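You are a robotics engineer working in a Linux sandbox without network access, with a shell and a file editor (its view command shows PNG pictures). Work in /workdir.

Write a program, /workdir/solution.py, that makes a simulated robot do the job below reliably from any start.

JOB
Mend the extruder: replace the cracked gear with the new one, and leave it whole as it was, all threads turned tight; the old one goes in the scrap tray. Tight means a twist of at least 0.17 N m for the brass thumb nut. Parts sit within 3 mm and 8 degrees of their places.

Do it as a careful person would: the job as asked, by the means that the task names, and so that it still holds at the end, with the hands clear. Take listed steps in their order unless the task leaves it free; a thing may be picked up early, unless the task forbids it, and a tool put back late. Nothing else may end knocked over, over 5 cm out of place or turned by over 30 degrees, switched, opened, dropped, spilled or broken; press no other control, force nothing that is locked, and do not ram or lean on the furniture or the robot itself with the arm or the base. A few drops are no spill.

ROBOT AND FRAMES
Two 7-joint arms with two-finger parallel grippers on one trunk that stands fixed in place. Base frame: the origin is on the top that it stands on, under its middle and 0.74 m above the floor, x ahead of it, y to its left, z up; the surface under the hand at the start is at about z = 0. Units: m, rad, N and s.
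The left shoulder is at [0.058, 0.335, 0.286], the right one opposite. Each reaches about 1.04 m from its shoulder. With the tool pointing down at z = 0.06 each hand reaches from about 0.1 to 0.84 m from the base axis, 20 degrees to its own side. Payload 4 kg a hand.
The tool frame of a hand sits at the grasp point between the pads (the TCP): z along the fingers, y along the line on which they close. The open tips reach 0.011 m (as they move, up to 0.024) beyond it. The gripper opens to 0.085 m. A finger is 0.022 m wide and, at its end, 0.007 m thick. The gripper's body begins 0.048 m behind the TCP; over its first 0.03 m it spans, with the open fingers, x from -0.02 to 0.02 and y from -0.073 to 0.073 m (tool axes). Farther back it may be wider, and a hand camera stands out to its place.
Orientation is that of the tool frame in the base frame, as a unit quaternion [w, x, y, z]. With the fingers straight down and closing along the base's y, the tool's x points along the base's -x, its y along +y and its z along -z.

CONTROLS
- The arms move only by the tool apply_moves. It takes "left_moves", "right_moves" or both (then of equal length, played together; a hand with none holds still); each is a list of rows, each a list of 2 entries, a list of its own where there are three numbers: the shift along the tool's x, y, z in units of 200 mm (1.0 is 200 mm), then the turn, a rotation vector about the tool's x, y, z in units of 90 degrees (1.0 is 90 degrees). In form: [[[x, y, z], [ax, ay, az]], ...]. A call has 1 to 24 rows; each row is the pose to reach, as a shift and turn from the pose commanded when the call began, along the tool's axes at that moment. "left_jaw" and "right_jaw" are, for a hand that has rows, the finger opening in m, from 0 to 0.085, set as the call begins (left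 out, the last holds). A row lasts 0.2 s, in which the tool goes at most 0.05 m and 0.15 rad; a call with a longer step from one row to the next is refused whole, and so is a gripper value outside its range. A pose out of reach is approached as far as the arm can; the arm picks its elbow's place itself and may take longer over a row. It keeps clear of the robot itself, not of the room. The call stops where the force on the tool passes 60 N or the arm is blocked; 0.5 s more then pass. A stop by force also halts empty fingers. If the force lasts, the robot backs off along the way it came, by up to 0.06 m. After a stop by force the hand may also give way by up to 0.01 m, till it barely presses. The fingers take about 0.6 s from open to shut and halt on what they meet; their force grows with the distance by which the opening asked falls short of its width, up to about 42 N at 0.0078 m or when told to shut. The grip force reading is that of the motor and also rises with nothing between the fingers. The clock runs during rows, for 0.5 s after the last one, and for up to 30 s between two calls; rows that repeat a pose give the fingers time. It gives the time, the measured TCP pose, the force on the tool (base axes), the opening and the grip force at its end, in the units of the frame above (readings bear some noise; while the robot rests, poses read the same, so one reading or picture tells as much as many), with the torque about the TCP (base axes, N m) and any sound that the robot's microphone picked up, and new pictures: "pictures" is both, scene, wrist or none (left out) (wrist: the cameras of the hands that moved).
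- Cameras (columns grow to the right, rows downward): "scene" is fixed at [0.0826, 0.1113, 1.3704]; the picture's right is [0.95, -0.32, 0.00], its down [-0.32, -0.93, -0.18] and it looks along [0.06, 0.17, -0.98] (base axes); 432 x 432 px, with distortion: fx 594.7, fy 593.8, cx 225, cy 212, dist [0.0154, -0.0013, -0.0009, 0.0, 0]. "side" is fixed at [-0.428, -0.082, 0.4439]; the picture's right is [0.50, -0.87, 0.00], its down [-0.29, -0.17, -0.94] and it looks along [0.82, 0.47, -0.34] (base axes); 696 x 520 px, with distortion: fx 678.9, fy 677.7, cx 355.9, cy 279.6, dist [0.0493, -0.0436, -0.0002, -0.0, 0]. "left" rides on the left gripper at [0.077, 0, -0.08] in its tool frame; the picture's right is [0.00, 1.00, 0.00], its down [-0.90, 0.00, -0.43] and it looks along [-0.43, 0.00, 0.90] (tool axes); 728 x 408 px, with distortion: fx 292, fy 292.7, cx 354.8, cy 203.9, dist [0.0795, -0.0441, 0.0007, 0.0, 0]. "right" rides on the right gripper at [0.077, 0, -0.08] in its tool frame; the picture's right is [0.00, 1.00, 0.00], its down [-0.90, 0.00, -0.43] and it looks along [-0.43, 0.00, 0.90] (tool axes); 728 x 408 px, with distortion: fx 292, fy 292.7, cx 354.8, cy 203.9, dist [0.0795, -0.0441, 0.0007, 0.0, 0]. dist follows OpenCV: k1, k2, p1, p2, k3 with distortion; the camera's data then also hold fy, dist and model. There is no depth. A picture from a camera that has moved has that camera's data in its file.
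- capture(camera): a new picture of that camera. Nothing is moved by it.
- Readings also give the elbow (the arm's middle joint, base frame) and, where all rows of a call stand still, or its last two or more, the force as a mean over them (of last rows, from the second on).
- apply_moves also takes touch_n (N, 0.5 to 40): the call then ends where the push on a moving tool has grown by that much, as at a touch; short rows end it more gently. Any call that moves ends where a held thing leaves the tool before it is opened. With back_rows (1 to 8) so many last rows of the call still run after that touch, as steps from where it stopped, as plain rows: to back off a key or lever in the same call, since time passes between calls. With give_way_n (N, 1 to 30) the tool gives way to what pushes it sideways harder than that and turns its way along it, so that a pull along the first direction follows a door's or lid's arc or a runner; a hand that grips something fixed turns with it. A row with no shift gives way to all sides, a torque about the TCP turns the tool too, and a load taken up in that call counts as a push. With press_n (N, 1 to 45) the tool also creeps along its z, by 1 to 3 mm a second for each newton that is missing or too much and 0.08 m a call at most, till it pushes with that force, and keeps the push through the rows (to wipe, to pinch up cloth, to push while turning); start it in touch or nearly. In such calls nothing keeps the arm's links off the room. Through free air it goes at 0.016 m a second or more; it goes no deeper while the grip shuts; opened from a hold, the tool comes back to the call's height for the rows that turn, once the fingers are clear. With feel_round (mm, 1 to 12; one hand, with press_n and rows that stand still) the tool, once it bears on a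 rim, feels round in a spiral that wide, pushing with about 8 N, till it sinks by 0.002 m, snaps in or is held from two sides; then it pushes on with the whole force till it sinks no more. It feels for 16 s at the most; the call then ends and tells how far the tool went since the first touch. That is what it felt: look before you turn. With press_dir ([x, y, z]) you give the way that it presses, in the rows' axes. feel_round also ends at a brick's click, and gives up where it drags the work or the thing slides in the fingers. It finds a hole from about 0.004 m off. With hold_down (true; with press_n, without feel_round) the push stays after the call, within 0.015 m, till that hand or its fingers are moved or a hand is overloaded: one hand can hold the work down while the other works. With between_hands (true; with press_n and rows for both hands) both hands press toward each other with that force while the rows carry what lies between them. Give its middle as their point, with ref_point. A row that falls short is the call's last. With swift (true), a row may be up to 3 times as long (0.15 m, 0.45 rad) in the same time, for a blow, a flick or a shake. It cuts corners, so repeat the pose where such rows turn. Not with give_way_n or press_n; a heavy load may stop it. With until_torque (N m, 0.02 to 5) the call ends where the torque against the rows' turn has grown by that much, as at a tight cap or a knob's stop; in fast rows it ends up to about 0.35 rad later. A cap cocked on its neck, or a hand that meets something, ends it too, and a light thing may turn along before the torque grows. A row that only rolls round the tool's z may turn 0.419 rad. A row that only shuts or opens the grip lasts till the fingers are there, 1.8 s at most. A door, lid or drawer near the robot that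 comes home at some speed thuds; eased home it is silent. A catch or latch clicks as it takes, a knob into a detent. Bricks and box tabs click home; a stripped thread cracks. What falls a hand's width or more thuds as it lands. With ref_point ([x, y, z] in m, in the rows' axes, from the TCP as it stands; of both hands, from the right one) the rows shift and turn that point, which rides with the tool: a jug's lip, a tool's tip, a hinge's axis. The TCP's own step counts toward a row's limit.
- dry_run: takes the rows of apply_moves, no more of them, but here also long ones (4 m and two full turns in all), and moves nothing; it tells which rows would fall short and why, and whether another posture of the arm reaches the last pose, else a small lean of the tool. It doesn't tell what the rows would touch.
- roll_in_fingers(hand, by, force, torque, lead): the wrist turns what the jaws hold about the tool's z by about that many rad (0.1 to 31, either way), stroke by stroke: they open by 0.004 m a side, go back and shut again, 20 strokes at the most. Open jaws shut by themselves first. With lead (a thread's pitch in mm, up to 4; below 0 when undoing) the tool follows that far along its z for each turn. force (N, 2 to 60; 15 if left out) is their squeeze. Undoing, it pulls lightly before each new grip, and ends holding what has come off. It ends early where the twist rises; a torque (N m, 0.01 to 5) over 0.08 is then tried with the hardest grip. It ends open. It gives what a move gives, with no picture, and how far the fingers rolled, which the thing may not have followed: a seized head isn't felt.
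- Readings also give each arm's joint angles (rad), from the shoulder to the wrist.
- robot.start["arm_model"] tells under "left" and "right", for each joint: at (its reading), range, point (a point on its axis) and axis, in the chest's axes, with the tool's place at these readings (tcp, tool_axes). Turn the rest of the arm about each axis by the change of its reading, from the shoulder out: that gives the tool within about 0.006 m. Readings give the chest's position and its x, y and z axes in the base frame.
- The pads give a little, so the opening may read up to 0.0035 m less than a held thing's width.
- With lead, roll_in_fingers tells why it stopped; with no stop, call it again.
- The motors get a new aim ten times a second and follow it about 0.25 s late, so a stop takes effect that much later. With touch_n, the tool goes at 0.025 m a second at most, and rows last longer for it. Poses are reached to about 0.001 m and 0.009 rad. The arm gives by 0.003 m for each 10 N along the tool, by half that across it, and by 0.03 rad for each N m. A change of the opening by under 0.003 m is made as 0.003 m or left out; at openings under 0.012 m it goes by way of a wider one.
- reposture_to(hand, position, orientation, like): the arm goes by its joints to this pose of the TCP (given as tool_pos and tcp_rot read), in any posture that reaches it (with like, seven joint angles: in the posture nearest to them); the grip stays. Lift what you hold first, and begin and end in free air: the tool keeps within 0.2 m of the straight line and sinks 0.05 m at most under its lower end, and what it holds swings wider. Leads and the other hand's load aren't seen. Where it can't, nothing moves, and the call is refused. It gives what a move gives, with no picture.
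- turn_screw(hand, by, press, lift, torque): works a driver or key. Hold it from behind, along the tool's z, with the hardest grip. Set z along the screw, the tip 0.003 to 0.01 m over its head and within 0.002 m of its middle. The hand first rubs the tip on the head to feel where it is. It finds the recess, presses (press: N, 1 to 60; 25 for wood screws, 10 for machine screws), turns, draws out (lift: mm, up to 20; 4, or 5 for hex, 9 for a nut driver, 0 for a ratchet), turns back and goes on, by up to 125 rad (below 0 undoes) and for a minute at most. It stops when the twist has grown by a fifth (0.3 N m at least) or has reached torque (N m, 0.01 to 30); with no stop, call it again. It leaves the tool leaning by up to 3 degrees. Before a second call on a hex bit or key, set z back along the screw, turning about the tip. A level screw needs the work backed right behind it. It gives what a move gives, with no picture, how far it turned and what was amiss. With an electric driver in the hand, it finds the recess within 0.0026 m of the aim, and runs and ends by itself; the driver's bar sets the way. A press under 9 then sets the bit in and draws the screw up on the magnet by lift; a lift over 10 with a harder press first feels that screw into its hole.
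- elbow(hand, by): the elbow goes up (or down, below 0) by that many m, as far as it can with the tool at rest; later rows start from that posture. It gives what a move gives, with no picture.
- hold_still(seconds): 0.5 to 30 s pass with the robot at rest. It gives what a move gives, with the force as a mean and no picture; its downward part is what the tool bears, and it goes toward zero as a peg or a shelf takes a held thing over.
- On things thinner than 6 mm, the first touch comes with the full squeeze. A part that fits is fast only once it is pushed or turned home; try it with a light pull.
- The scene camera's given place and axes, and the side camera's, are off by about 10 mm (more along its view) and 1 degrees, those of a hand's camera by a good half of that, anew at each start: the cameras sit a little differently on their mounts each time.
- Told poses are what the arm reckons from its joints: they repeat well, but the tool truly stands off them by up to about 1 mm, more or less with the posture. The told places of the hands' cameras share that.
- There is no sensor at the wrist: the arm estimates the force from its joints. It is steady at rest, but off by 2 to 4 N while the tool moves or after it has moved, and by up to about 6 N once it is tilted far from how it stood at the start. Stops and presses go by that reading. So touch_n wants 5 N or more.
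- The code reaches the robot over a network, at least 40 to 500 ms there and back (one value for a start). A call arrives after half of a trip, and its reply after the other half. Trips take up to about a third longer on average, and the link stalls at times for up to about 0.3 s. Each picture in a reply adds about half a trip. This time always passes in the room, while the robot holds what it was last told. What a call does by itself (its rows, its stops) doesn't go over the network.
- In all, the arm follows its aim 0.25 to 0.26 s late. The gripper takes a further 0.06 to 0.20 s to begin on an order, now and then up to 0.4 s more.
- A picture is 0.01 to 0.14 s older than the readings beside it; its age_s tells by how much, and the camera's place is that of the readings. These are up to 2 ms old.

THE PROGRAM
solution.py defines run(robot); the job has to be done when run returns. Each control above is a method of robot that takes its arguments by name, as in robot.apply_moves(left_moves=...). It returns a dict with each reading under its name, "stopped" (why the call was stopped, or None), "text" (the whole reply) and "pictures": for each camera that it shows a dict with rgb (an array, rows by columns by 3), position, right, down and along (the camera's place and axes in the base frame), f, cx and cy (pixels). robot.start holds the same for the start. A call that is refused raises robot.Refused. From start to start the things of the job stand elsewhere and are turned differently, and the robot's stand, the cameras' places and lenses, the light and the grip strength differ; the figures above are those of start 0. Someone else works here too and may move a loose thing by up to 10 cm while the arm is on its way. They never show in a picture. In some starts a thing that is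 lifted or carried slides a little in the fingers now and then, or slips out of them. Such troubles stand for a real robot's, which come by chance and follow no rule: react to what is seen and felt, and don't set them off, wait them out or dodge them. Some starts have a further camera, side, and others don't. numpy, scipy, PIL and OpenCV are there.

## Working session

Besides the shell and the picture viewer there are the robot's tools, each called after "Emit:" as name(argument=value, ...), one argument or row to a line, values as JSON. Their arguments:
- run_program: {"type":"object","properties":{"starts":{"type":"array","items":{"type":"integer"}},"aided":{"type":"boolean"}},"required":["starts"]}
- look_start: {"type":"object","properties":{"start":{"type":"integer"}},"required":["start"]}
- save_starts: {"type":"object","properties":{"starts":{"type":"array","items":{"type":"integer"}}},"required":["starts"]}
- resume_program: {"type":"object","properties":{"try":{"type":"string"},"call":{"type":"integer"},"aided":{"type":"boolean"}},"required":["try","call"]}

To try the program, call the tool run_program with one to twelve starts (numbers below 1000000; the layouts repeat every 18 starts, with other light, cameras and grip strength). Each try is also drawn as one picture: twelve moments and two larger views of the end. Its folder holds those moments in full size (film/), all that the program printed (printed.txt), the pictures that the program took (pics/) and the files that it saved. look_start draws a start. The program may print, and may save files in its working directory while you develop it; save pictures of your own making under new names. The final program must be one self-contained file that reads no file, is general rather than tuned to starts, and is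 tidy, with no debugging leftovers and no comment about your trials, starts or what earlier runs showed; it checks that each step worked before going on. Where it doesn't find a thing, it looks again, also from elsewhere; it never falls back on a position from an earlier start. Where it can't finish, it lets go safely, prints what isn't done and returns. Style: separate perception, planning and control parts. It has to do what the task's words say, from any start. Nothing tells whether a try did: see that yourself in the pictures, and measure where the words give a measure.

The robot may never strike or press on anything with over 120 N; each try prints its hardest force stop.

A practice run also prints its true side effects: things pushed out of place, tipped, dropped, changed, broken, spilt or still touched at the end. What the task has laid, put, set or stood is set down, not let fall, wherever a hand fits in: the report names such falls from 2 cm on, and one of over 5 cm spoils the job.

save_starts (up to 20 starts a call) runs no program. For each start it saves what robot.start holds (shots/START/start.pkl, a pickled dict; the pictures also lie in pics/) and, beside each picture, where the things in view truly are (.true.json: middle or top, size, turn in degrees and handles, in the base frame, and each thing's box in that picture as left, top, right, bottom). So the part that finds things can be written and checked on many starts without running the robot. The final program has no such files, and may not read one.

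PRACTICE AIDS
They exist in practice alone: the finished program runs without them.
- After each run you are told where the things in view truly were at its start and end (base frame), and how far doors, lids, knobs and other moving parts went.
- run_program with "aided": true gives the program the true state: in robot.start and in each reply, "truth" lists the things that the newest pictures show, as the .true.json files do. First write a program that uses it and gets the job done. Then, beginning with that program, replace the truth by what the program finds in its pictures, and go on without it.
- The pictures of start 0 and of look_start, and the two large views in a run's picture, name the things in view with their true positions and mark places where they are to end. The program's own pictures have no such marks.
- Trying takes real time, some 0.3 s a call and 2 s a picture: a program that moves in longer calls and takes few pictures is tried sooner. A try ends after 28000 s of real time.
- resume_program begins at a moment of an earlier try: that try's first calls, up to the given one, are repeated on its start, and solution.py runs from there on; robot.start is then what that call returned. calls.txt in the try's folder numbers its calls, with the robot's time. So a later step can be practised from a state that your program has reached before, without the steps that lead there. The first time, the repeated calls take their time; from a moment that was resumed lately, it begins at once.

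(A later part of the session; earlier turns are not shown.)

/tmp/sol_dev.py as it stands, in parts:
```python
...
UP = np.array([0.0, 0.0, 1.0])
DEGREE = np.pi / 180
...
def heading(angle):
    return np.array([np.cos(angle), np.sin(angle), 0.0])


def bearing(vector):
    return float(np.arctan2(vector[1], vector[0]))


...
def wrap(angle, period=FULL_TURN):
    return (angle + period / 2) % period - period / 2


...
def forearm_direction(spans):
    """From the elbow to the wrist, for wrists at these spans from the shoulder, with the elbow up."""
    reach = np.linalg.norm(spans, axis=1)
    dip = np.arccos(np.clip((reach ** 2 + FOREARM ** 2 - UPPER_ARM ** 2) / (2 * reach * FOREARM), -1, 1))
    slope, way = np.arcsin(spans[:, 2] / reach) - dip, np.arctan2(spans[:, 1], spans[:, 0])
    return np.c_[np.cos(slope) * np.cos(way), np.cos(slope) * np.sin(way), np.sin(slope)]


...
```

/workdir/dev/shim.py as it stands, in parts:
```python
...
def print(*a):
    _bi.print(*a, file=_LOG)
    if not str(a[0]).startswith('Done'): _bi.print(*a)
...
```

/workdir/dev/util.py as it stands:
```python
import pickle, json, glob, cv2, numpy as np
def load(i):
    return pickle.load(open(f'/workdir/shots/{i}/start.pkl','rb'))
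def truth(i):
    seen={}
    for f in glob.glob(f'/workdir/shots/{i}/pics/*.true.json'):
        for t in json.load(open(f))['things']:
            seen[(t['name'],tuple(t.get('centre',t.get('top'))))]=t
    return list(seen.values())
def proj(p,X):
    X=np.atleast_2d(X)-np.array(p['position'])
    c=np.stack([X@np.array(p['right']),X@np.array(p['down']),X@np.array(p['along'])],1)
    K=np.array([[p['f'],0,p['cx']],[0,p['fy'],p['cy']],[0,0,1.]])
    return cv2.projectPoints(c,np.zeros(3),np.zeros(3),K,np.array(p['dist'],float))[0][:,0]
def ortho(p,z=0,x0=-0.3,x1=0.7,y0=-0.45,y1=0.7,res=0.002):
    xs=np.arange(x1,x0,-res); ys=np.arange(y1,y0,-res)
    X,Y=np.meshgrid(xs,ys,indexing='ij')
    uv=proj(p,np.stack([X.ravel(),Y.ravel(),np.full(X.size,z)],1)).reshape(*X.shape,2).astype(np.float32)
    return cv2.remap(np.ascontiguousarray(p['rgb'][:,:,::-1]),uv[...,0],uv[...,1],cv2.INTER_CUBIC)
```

View /workdir/pics/m1.png

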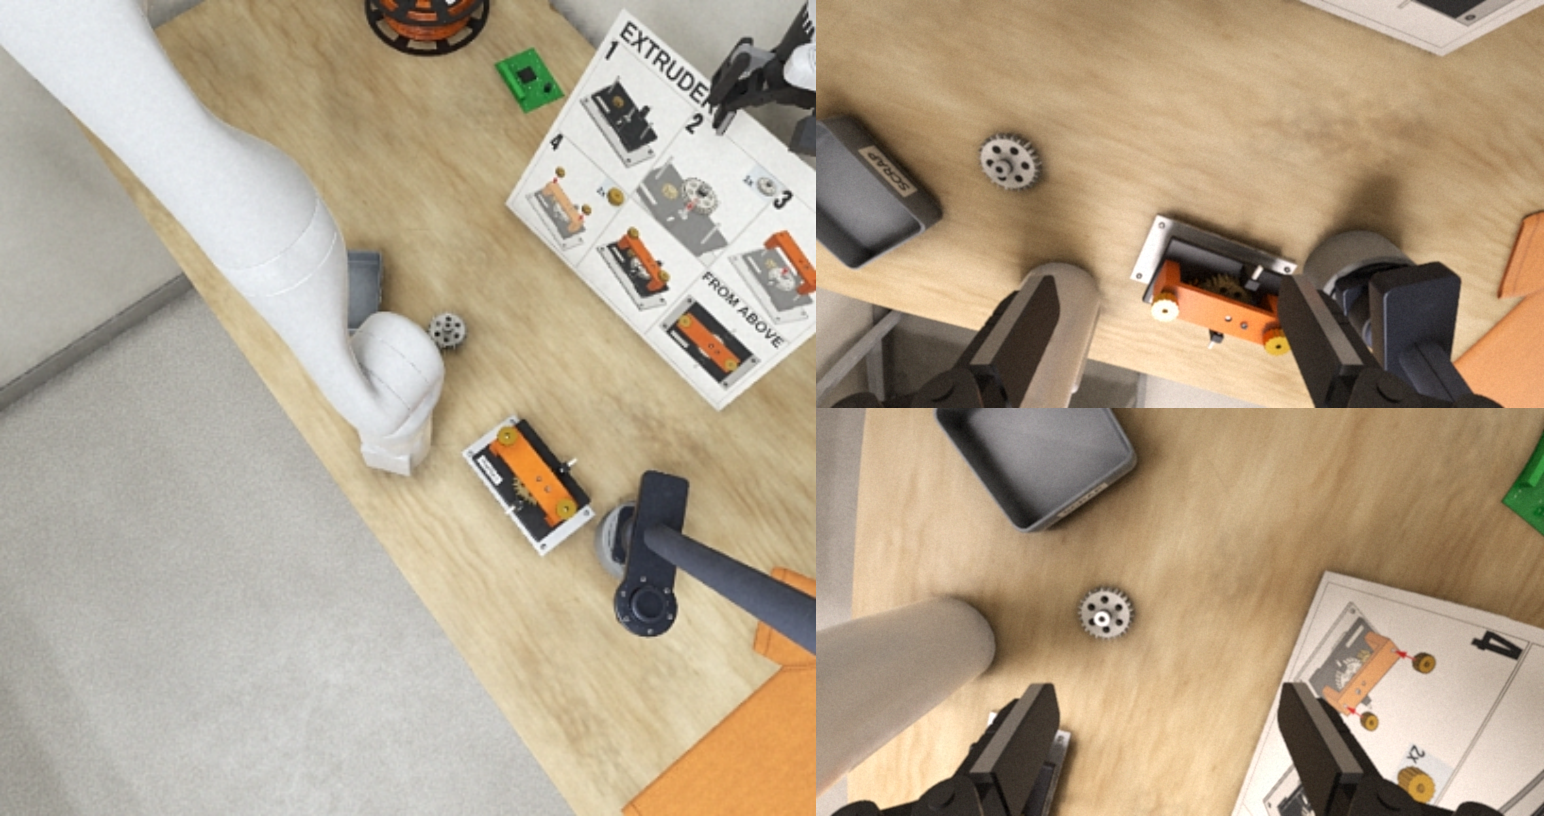

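```bash
cd /workdir/dev && cat > t40.py <<'E'
from mod import *
import re
for p in sorted(glob.glob('/workdir/runs/%s/log.txt'%(sys.argv[1]))):
    off={}; prev={}
    for l in open(p):
        m=re.match(r'#(\d+) t\S+ ([lr]) (\S+) .*p\[(.*?)\] y(\S+) l(\S+) o(\S+) g(\d+).* q7 (\S+) e(\S+)',l)
        if not m: continue
        s=m.group(2); P=np.array(m.group(4).split(),float); y=float(m.group(5))*DEGREE; ln=float(m.group(6))*DEGREE
        sh=np.array([.06,.33 if s=='l' else -.33,.286]); w=P+0.31*np.sin(ln)*heading(y)+0.31*np.cos(ln)*UP
        d=wrap(float(m.group(9))*(1 if s=='r' else -1)-(y-bearing(w-sh)))
        bend=np.arccos(forearm_direction((w-sh)[None])[0]@(P-w)/.31)/DEGREE
        txt='%s %s %s %s y%s l%s q7 %s e%s off %.2f bend %.0f'%(m.group(1),s,m.group(3),P,m.group(5),m.group(6),m.group(9),m.group(10),d,bend)
        big=abs(d)>1.6
        if big!=off.get(s,False): print(p.split('/')[3],'\n   ','\n    '.join(prev.get(s,[])[-3:]+[txt]))
        off[s]=big; prev.setdefault(s,[]).append(txt)
E
python t40.py '03*' | head -80
```

```text
034_start101 
    708 r descend<set_down<lay_aside [0.2492 0.175  0.0222] y54.1 l-55.3 q7 -0.28 e0.05 off 0.21 bend 65
    709 r set_jaw<release<set_down [0.2492 0.1749 0.022 ] y54.2 l-55.2 q7 -0.28 e0.05 off 0.21 bend 65
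    710 r go<set_down<lay_aside [0.2487 0.1752 0.0933] y54.2 l-55.1 q7 -0.18 e0.05 off 0.31 bend 54
    712 r go<travel<travel_to_any [0.2433 0.1928 0.2003] y-21.0 l0.1 q7 1.02 e-0.16 off 2.62 bend 70
034_start101 
    769 r descend<close_on<pinch [0.2696 0.193  0.0287] y52.8 l15.3 q7 2.59 e-0.11 off 2.82 bend 75
    770 r set_jaw<close_on<pinch [0.2695 0.1933 0.0292] y52.9 l14.7 q7 2.58 e-0.11 off 2.81 bend 74
    771 r ease_up<pinch<recover [0.2701 0.1935 0.099 ] y52.9 l14.8 q7 2.60 e-0.10 off 2.83 bend 82
    774 r go<travel<set_down [0.2528 0.1627 0.0649] y53.1 l-45.0 q7 0.34 e-0.07 off 0.79 bend 39
034_start101 
    776 r descend<set_down<lay_aside [0.2537 0.1627 0.0243] y53.0 l-44.9 q7 0.16 e-0.04 off 0.61 bend 44
    777 r set_jaw<release<set_down [0.2537 0.1627 0.0242] y53.0 l-44.9 q7 0.16 e-0.04 off 0.61 bend 45
    778 r go<set_down<lay_aside [0.2551 0.1617 0.0942] y52.9 l-44.9 q7 0.27 e-0.03 off 0.72 bend 34
    780 r go<travel<travel_to_any [0.2442 0.1749 0.201 ] y-21.3 l0.2 q7 1.36 e-0.06 off 2.95 bend 68
034_start110 
    266 r set_jaw<close_on<pinch [0.1574 0.2839 0.0415] y-74.9 l25.1 q7 -1.80 e0.03 off 0.81 bend 20
    267 r ease_up<pinch<recover [0.1574 0.2839 0.1113] y-74.9 l25.0 q7 -1.96 e0.05 off 0.65 bend 28
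    269 r go<travel<set_down [0.2362 0.235  0.1   ] y0.2 l-20.0 q7 -1.39 e0.07 off 0.05 bend 55
    270 r go<travel<set_down [0.2277 0.3343 0.0851] y59.8 l-54.7 q7 -2.42 e-0.12 off -1.98 bend 35
034_start110 
    273 r set_jaw<release<set_down [0.2271 0.3347 0.0439] y60.1 l-55.0 q7 -2.68 e-0.07 off -2.25 bend 39
    274 r set_down<lay_aside<turn_up [0.2168 0.3174 0.0589] y60.1 l-55.0 q7 -2.69 e-0.07 off -2.24 bend 40
    275 r go<set_down<lay_aside [0.217  0.3167 0.1162] y60.0 l-54.8 q7 -2.60 e-0.06 off -2.15 bend 34
    277 r go<travel<travel_to_any [0.2043 0.2566 0.1759] y21.3 l-2.0 q7 -1.26 e-0.09 off -0.29 bend 71
034_start118 
    186 r set_jaw<release<set_down [0.2959 0.2034 0.0289] y44.7 l-55.1 q7 -0.26 e0.07 off 0.38 bend 54
    187 r set_down<lay_aside<turn_up [0.281  0.1891 0.0434] y44.7 l-55.3 q7 -0.26 e0.07 off 0.41 bend 55
    188 r go<set_down<lay_aside [0.281  0.1885 0.0986] y44.7 l-55.1 q7 -0.16 e0.07 off 0.51 bend 49
    191 r go<travel<travel_to_any [0.2572 0.2615 0.1993] y-20.0 l0.2 q7 1.40 e-0.05 off 3.00 bend 80
034_start118 
    249 r descend<close_on<pinch [0.3044 0.2137 0.0468] y30.3 l10.2 q7 2.30 e-0.10 off 2.87 bend 71
    250 r set_jaw<close_on<pinch [0.3044 0.214  0.0473] y30.2 l10.1 q7 2.30 e-0.10 off 2.87 bend 71
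    251 r ease_up<pinch<recover [0.3047 0.2135 0.1177] y30.3 l10.2 q7 2.31 e-0.09 off 2.88 bend 79
    254 r go<travel<set_down [0.2809 0.1791 0.0686] y31.1 l-55.1 q7 0.03 e0.08 off 1.05 bend 50
034_start118 
    258 r set_jaw<release<set_down [0.2811 0.1794 0.0311] y30.8 l-55.1 q7 -0.02 e0.05 off 1.01 bend 52
    259 r set_down<lay_aside<turn_up [0.2633 0.1688 0.0456] y30.8 l-55.0 q7 0.00 e0.05 off 1.07 bend 53
    260 r go<set_down<lay_aside [0.2633 0.1687 0.0993] y31.0 l-54.8 q7 0.19 e0.05 off 1.26 bend 49
    262 r go<travel<travel_to_any [0.2571 0.2433 0.201 ] y-20.3 l0.2 q7 1.35 e-0.07 off 2.94 bend 77
034_start118 
    320 r descend<close_on<pinch [0.3005 0.1883 0.0453] y16.6 l10.3 q7 2.06 e-0.11 off 2.84 bend 64
    321 r set_jaw<close_on<pinch [0.3002 0.1884 0.0452] y16.6 l9.8 q7 2.06 e-0.11 off 2.84 bend 63
    322 r ease_up<pinch<recover [0.3006 0.1884 0.1157] y16.6 l9.8 q7 2.04 e-0.11 off 2.82 bend 72
    325 r go<travel<set_down [0.2811 0.1793 0.0691] y30.4 l-54.9 q7 0.45 e-0.17 off 1.48 bend 50
034_start118 
    329 r set_jaw<release<set_down [0.2813 0.1797 0.0294] y29.8 l-54.9 q7 0.21 e-0.05 off 1.26 bend 52
    330 r set_down<lay_aside<turn_up [0.263  0.169  0.0439] y29.7 l-55.2 q7 0.19 e-0.06 off 1.29 bend 53
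    331 r go<set_down<lay_aside [0.2632 0.1689 0.0994] y29.9 l-55.0 q7 0.34 e-0.05 off 1.43 bend 50
    333 r go<travel<travel_to_any [0.2565 0.2437 0.1999] y-20.3 l0.2 q7 1.25 e-0.10 off 2.84 bend 77
034_start118 
    391 r descend<close_on<pinch [0.2938 0.1893 0.0446] y12.8 l5.1 q7 1.94 e-0.10 off 2.83 bend 57
    392 r set_jaw<close_on<pinch [0.2939 0.1894 0.0451] y12.9 l4.8 q7 1.94 e-0.10 off 2.83 bend 56
    393 r ease_up<pinch<recover [0.2948 0.1896 0.1152] y12.9 l4.8 q7 1.96 e-0.10 off 2.85 bend 65
    396 r go<travel<set_down [0.2959 0.2029 0.0679] y44.7 l-54.9 q7 0.57 e-0.17 off 1.20 bend 50
034_start118 
    400 r set_jaw<release<set_down [0.2971 0.2034 0.0318] y44.4 l-54.6 q7 0.21 e-0.06 off 0.85 bend 52
    401 r set_down<lay_aside<turn_up [0.2813 0.1888 0.046 ] y44.4 l-54.6 q7 0.19 e-0.07 off 0.87 bend 53
    402 r go<set_down<lay_aside [0.2815 0.1886 0.0985] y44.3 l-54.9 q7 0.29 e-0.06 off 0.97 bend 48
    404 r go<travel<travel_to_any [0.2577 0.2621 0.1998] y-20.0 l0.2 q7 1.30 e-0.08 off 2.90 bend 80
034_start118 
    461 r descend<close_on<pinch [0.3192 0.2212 0.0482] y36.1 l10.2 q7 2.42 e-0.09 off 2.88 bend 75
    462 r set_jaw<close_on<pinch [0.3191 0.2215 0.0486] y36.3 l9.8 q7 2.42 e-0.09 off 2.88 bend 74
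    463 r ease_up<pinch<recover [0.3189 0.2225 0.1181] y36.1 l10.1 q7 2.44 e-0.08 off 2.90 bend 83
    466 r go<travel<set_down [0.28   0.1787 0.0691] y31.0 l-55.2 q7 0.07 e0.06 off 1.09 bend 51
034_start118 
    469 r set_jaw<release<set_down [0.2807 0.1785 0.0312] y30.7 l-54.8 q7 -0.03 e0.06 off 1.00 bend 52
    470 r set_down<lay_aside<turn_up [0.2635 0.1673 0.0458] y30.8 l-54.9 q7 -0.01 e0.06 off 1.06 bend 52
    471 r go<set_down<lay_aside [0.2636 0.1674 0.0994] y30.9 l-54.7 q7 0.16 e0.06 off 1.23 bend 49
    473 r go<travel<travel_to_any [0.2567 0.2425 0.1994] y-20.0 l-0.1 q7 1.36 e-0.06 off 2.95 bend 77
```

Emit:
save_starts(
  starts=[200,201,202,203,204,205,206,207,208,209,210,211,212,214,215,216,217,218,219,220],
)

```text
shots/200: start.pkl, pics/000_scene.true.json, pics/000_right.true.json, pics/000_left.true.json, pics/000_side.true.json
shots/201: start.pkl, pics/000_scene.true.json, pics/000_right.true.json, pics/000_left.true.json, pics/000_side.true.json
shots/202: start.pkl, pics/000_scene.true.json, pics/000_right.true.json, pics/000_left.true.json, pics/000_side.true.json
shots/203: start.pkl, pics/000_scene.true.json, pics/000_right.true.json, pics/000_left.true.json, pics/000_side.true.json
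shots/204: start.pkl, pics/000_scene.true.json, pics/000_right.true.json, pics/000_left.true.json, pics/000_side.true.json
shots/205: start.pkl, pics/000_scene.true.json, pics/000_right.true.json, pics/000_left.true.json, pics/000_side.true.json
shots/206: start.pkl, pics/000_scene.true.json, pics/000_right.true.json, pics/000_left.true.json, pics/000_side.true.json
shots/207: start.pkl, pics/000_scene.true.json, pics/000_right.true.json, pics/000_left.true.json, pics/000_side.true.json
shots/208: start.pkl, pics/000_scene.true.json, pics/000_right.true.json, pics/000_left.true.json, pics/000_side.true.json
shots/209: start.pkl, pics/000_scene.true.json, pics/000_right.true.json, pics/000_left.true.json, pics/000_side.true.json
start 210: the simulator could not run this start; take another
shots/211: start.pkl, pics/000_scene.true.json, pics/000_right.true.json, pics/000_left.true.json, pics/000_side.true.json
shots/212: start.pkl, pics/000_scene.true.json, pics/000_right.true.json, pics/000_left.true.json, pics/000_side.true.json
shots/214: start.pkl, pics/000_scene.true.json, pics/000_right.true.json, pics/000_left.true.json, pics/000_side.true.json
shots/215: start.pkl, pics/000_scene.true.json, pics/000_right.true.json, pics/000_left.true.json, pics/000_side.true.json
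shots/216: start.pkl, pics/000_scene.true.json, pics/000_right.true.json, pics/000_left.true.json, pics/000_side.true.json
shots/217: start.pkl, pics/000_scene.true.json, pics/000_right.true.json, pics/000_left.true.json, pics/000_side.true.json
shots/218: start.pkl, pics/000_scene.true.json, pics/000_right.true.json, pics/000_left.true.json, pics/000_side.true.json
shots/219: start.pkl, pics/000_scene.true.json, pics/000_right.true.json, pics/000_left.true.json, pics/000_side.true.json
shots/220: start.pkl, pics/000_scene.true.json, pics/000_right.true.json, pics/000_left.true.json, pics/000_side.true.json
```

```bash
cd /workdir; wc -l src/*.py; cat build.sh
```

```text
   172 src/p1_geometry.py
   151 src/p2_parts.py
   471 src/p3_perception.py
   556 src/p4_planning.py
   234 src/p5_arm.py
   516 src/p6_bench.py
   443 src/p7_job.py
  2543 total
#!/bin/bash
# build.sh [dev]
cd /workdir; cat src/p*.py > solution.py
[ "$1" = dev ] && cat dev/shim.py >> solution.py
[ -n "$2" ] && cat "$2" >> solution.py
python -c "import ast;ast.parse(open('/workdir/solution.py').read())" && wc -l solution.py
```

```bash
cd /workdir; cat src/p1_geometry.py src/p2_parts.py
```

```text
"""Mend the extruder: exchange its cracked gear for the new one.

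The file has four parts: geometry, perception, planning and control.
Lengths are in metres, angles in radians, places in the robot's base frame.
"""
import copy
import itertools
import re
from contextlib import suppress
from dataclasses import dataclass, replace
from functools import cached_property

import cv2
import numpy as np
from scipy import ndimage
from scipy.sparse.csgraph import dijkstra
from scipy.spatial.transform import Rotation


class Trouble(Exception):
    """A step did not work."""


# =============================================================================
# Geometry
# =============================================================================

UP = np.array([0.0, 0.0, 1.0])
DEGREE = np.pi / 180
FULL_TURN = 2 * np.pi


def heading(angle):
    return np.array([np.cos(angle), np.sin(angle), 0.0])


def bearing(vector):
    return float(np.arctan2(vector[1], vector[0]))


def level_distance(a, b):
    return float(np.hypot(a[0] - b[0], a[1] - b[1]))


def wrap(angle, period=FULL_TURN):
    return (angle + period / 2) % period - period / 2


def turn(vector):
    return Rotation.from_rotvec(vector).as_matrix()


def turn_z(angle):
    return turn(angle * UP)


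def turn_vector(matrix):
    return Rotation.from_matrix(matrix).as_rotvec()


def ramp(value, low, high):
    return np.clip((value - low) / (high - low), 0, 1)


@dataclass(frozen=True)
class Frame:
    """A place with three axes, the columns of `axes`."""
    origin: np.ndarray
    axes: np.ndarray

    @staticmethod
    def upright(origin, yaw=0.0):
        return Frame(np.array(origin, float), turn_z(yaw))

    @property
    def yaw(self):
        return bearing(self.axes[:, 0])

    @property
    def tilt(self):
        return float(np.arccos(np.clip(self.axes[2, 2], -1, 1)))

    def outward(self, points):
        return np.asarray(points) @ self.axes.T + self.origin

    def inward(self, points):
        return (np.asarray(points) - self.origin) @ self.axes

    def carry(self, local):
        return Frame(self.outward(local.origin), self.axes @ local.axes)

    def relate(self, other):
        return Frame(self.inward(other.origin), self.axes.T @ other.axes)

    def inverse(self):
        return Frame(-self.origin @ self.axes, self.axes.T)

    def shifted(self, shift):
        return Frame(self.origin + shift, self.axes)

    def nudged(self, change):
        """Shifted and turned along and about its own axes."""
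        return self.carry(Frame(np.asarray(change[:3]), turn(change[3:])))


# A line is a list of rows: a point on it, then its direction there.

def ring(radius, z, count, centre=(0.0, 0.0), phase=0.0):
    angle = phase + np.arange(count) * FULL_TURN / count
    cos, sin = np.cos(angle), np.sin(angle)
    return np.c_[centre[0] + radius * cos, centre[1] + radius * sin, np.full(count, z), -sin, cos, 0 * sin]


def stretch(start, end, z, count):
    start, step = np.r_[start, z], np.r_[np.subtract(end, start), 0]
    share = (np.arange(count)[:, None] + 0.5) / count
    return np.c_[start + share * step, np.tile(step / np.linalg.norm(step), (count, 1))]


def outline(half_x, half_y, z, count_x, count_y):
    return np.vstack([stretch((-half_x, y), (half_x, y), z, count_x) for y in (-half_y, half_y)]
                     + [stretch((x, -half_y), (x, half_y), z, count_y) for x in (-half_x, half_x)])


def spots(centres, radius, z):
    return np.vstack([ring(radius, z, 6, centre) for centre in centres])


def lifted(line, x, z):
    return line + [x, 0, z, 0, 0, 0]


def lattice(xs, ys, zs):
    return np.stack(np.meshgrid(xs, ys, zs, indexing="ij"), -1)


@dataclass(frozen=True)
class Solid:
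    """A block, or a cylinder if it is as long as it is wide."""
    length: float
    width: float
    bottom: float
    top: float
    centre: tuple = (0.0, 0.0)
    holes: tuple = ()   # each as x, y, radius
    slant: float = 0.0  # how far it leans toward y for its height

    @cached_property
    def corners(self):
        if self.length == self.width:
            plan = ring(self.length / 2, 0, 20)[:, :2]
        else:
            plan = np.array(list(itertools.product((-0.5, 0.5), repeat=2))) * [self.length, self.width]
        return np.array([(x, y + self.slant * z, z) for x, y in plan + self.centre for z in (self.bottom, self.top)])

    @cached_property
    def mouths(self):
        """The outlines of its holes at the bottom and at the top."""
        return [np.reshape([ring(radius, z, 10, (x, y))[:, :3] for x, y, radius in self.holes], (-1, 10, 3))
                for z in (self.bottom, self.top)]

    def distance(self, points):
        height = np.clip(points[..., 2], self.bottom, self.top)
        plan = points[..., :2] - self.centre
        plan[..., 1] -= self.slant * height
        if self.length == self.width:
            level = np.maximum(np.linalg.norm(plan, axis=-1) - self.length / 2, 0)
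        else:
            level = np.linalg.norm(np.maximum(np.abs(plan) - [self.length / 2, self.width / 2], 0), axis=-1)
        return np.hypot(level, points[..., 2] - height)


# =============================================================================
# The parts. Each has its origin in the middle of its underside.
# =============================================================================

@dataclass(frozen=True, eq=False)
class Part:
    name: str
    size: tuple                  # length, width, height
    period: float                # the turn after which it looks the same; 0 if round
    tones: tuple                 # (tone, points that have it) when it stands upright
    surround: np.ndarray         # points that show the table when it stands there
    rims: np.ndarray             # edges that stand out in a picture
    solids: tuple                # what it is made of
    doubt: float = 0.45          # the score of its tones under which it isn't there
    looks: tuple = ()            # (tone, zones that have it) however it lies; see Patch
    sure: float = 0.3            # the score of its looks over which it is there
    width: float = 0.0           # where the fingers take it
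    tip_height: float = 0.0      # of the fingertips over its underside
    flanks: tuple = ()           # the points by which it can be taken when it has tipped over, and its width there
    rests: tuple = (0, np.pi / 2, np.pi)  # the tilts at which it lies still on the table
    topple: float = 62 * DEGREE  # the tilt up to which it falls back upright

    @property
    def long(self):
        return self.size[0] > self.size[1]

    @property
    def radius(self):
        length, width, _ = self.size
        return float(np.hypot(length, width) / 2) if self.long else length / 2

    @property
    def middle(self):
        return self.size[2] / 2 * UP

    @property
    def handles(self):
        """The points by which it can be taken when it is about upright, and its width there."""
        return [(x, 0, self.tip_height + 0.012) for x in ((0, -0.025, 0.025, -0.05, 0.05) if self.long else (0,))], self.width

    def lowest(self, frame):
        return min(frame.outward(solid.corners)[:, 2].min() for solid in self.solids)


PITCH = 0.0008
STUD_X = (-0.056, 0.056)
STUD_TOP = 0.082
SHAFT_X = 0.008
SHAFT_TOP = 0.071
SCREW_X = 0.0255
PLATE_TOP = 0.038
BRIDGE_TOP = 0.072
NUT_TIGHT = 0.0715
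NUT_LOOSE = 0.076
GEAR_SEAT = 0.039
FLUTES = 16
FLUTE = FULL_TURN / FLUTES
TRAY_FLOOR = 0.004

NUT_BORE = ((0, 0, 0.00265),)
NUT = Part(
    "thumb nut", (0.0238, 0.0238, 0.014), 0.0,
    tones=(("brass", np.vstack([ring(0.0055, 0.014, 8), ring(0.0095, 0.014, 12)])),
           ("pit", spots([(0, 0)], 0.0013, 0.014))),
    surround=ring(0.021, 0.007, 16),
    rims=np.vstack([ring(0.0117, 0.014, 36), ring(0.00265, 0.014, 20)]),
    solids=(Solid(0.0236, 0.0236, 0.004, 0.014, holes=NUT_BORE), Solid(0.014, 0.014, 0, 0.004, holes=NUT_BORE)),
    looks=(("brass", "face rim rest"), ("not grey", "rim"), ("not brass", "about"), ("pit", "bore")), sure=0.4,
    width=0.024, tip_height=0.0035, flanks=([(0, 0, 0.009)], 0.024))

GEAR_HOLES = ring(0.0155, 0.010, 6)[:, :2]
GEAR_WEB = np.vstack([ring(0.0155, 0.010, 6, phase=30 * DEGREE), ring(0.0215, 0.010, 18)])
GEAR_BORE = ((0, 0, 0.003),)
GEAR = Part(
    "gear", (0.056, 0.056, 0.026), 60 * DEGREE,
    tones=(("pit", spots(GEAR_HOLES, 0.002, 0.010)), ("not pit", GEAR_WEB)),
    surround=ring(0.038, 0.005, 20),
    rims=np.vstack([ring(0.0037, 0.010, 14, hole) for hole in GEAR_HOLES]
                   + [ring(0.007, 0.026, 24), ring(0.003, 0.026, 14)]),
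    solids=(Solid(0.055, 0.055, 0, 0.010, holes=GEAR_BORE + tuple((x, y, 0.0037) for x, y in GEAR_HOLES)),
            Solid(0.014, 0.014, 0.010, 0.026, holes=GEAR_BORE)),
    looks=(("pit", "bore"), ("pit", "holes"), ("not pit", "face"), ("toothed", "rim")),
    width=0.014, tip_height=0.0145, flanks=([(0, 0, 0.005)], 0.056), rests=(0, 143 * DEGREE, np.pi))
NEW_GEAR = replace(GEAR, name="new gear", tones=GEAR.tones + (("grey", GEAR_WEB),), looks=GEAR.looks + (("grey", "face rim"),))
OLD_GEAR = replace(GEAR, name="cracked gear", tones=GEAR.tones + (("tan", GEAR_WEB),), looks=GEAR.looks + (("tan", "face rim"),))

BRIDGE_FACE = np.vstack([stretch((-0.042, y), (0.042, y), 0.034, 10) for y in (-0.014, -0.007, 0.007, 0.014)])
BRIDGE_RIMS = np.vstack([stretch((-0.042, y), (0.042, y), 0.034, 20) for y in (-0.018, 0.018)]
                        + [ring(0.0033, 0.034, 16, (SHAFT_X, 0))])
BRIDGE_ENDS = [(x, 0) for x in STUD_X]
BRIDGE = Part(
    "idler bridge", (0.126, 0.036, 0.034), FULL_TURN,
    tones=(("orange", np.vstack([BRIDGE_FACE, spots(BRIDGE_ENDS, 0.006, 0.034)])),
           ("pit", spots(BRIDGE_ENDS, 0.0015, 0.034))),
    surround=outline(0.082, 0.037, 0.017, 8, 3),
    rims=np.vstack([BRIDGE_RIMS] + [ring(0.0029, 0.034, 20, end) for end in BRIDGE_ENDS]),
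    solids=(Solid(0.126, 0.036, 0.027, 0.034, holes=tuple((*end, 0.003) for end in BRIDGE_ENDS)),
            *[Solid(0.014, 0.036, 0, 0.027, end, ((*end, 0.003),)) for end in BRIDGE_ENDS]),
    looks=(("orange", "face rim rest"), ("not orange", "about")), sure=0.5,
    width=0.036, tip_height=0.0195, flanks=([(x, y, 0.008) for x in STUD_X for y in (0, -0.013, 0.013)], 0.014),
    topple=30 * DEGREE)

EXTRUDER_BODY = Solid(0.132, 0.085, 0, PLATE_TOP)
EXTRUDER = Part(
    "extruder", (0.17, 0.12, 0.086), FULL_TURN,
    tones=(("orange", lifted(BRIDGE_FACE, 0, PLATE_TOP)),
           ("brass", lifted(NUT.tones[0][1], STUD_X[0], BRIDGE_TOP)),
           ("brass", lifted(NUT.tones[0][1], STUD_X[1], BRIDGE_TOP)),
           ("dark", np.vstack([stretch((-0.01, y), (0.06, y), PLATE_TOP, 8) for y in (-0.035, 0.035)]))),
    surround=outline(0.11, 0.078, 0.01, 10, 6),
    rims=np.vstack([lifted(BRIDGE_RIMS, 0, PLATE_TOP)] + [lifted(NUT.rims, x, 0.071) for x in STUD_X]),
    solids=(Solid(0.17, 0.09, 0, 0.004), EXTRUDER_BODY, Solid(0.024, 0.024, 0, 0.05, (-0.03, 0)),
            Solid(0.006, 0.006, 0, SHAFT_TOP, (SHAFT_X, 0)), *[Solid(0.005, 0.005, 0, STUD_TOP, end) for end in BRIDGE_ENDS],
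            *[Solid(0.012, 0.03, 0, 0.063, (0.017, y)) for y in (-0.045, 0.045)]),
    doubt=0.15)

TRAY = Part(
    "scrap tray", (0.12, 0.11, 0.03), np.pi,
    tones=(("slate", outline(0.053, 0.048, 0.03, 8, 8)), ("slate", outline(0.041, 0.036, 0.02, 4, 4))),
    surround=outline(0.072, 0.067, 0.02, 8, 8),
    rims=outline(0.057, 0.052, 0.03, 20, 20),
    solids=(Solid(0.12, 0.11, 0, TRAY_FLOOR), *[Solid(0.12, 0.004, 0, 0.03, (0, y)) for y in (-0.053, 0.053)],
            *[Solid(0.004, 0.11, 0, 0.03, (x, 0)) for x in (-0.058, 0.058)]),
    doubt=0.7)


def on_leaflet(start, end, count):
    """A line on the leaflet's leaning face, given by places along and up it."""
    face = Frame(np.array([0, -0.0945, 0]), turn([63 * DEGREE, 0, 0]))
    line = stretch(start, end, 0, count)
    return np.c_[face.outward(line[:, :3]), line[:, 3:] @ face.axes.T]


LEAFLET = Part(
    "leaflet", (0.42, 0.193, 0.265), FULL_TURN,
    tones=(("orange", on_leaflet((0.1, 0.068), (0.17, 0.068), 8)), ("orange", on_leaflet((-0.025, 0.095), (0.035, 0.095), 6)),
           ("grey", on_leaflet((-0.21, 0.012), (0.21, 0.012), 30)), ("grey", on_leaflet((-0.21, 0.122), (0.21, 0.122), 30))),
    surround=stretch((-0.21, -0.108), (0.21, -0.108), 0, 20),
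    rims=np.vstack([on_leaflet((-0.21, up), (0.21, up), 30) for up in (0, 0.297)]
                   + [on_leaflet((x, 0), (x, 0.297), 20) for x in (-0.21, 0.21)]
                   + [on_leaflet((0.08, up), (0.19, up), 10) for up in (0.035, 0.101)]
                   + [on_leaflet((x, 0.04), (x, 0.096), 8) for x in (0.075, 0.197)]),
    solids=(Solid(0.42, 0.193, 0, 0.003), Solid(0.44, 0.03, 0, 0.275, (0, -0.0965), slant=0.51)),
    doubt=0.2)


def fingertip(opening):
    """How far the fingertips reach beyond the grasp point."""
    return np.sqrt(0.057 ** 2 - (opening / 2 - 0.0053) ** 2) - 0.0322
```

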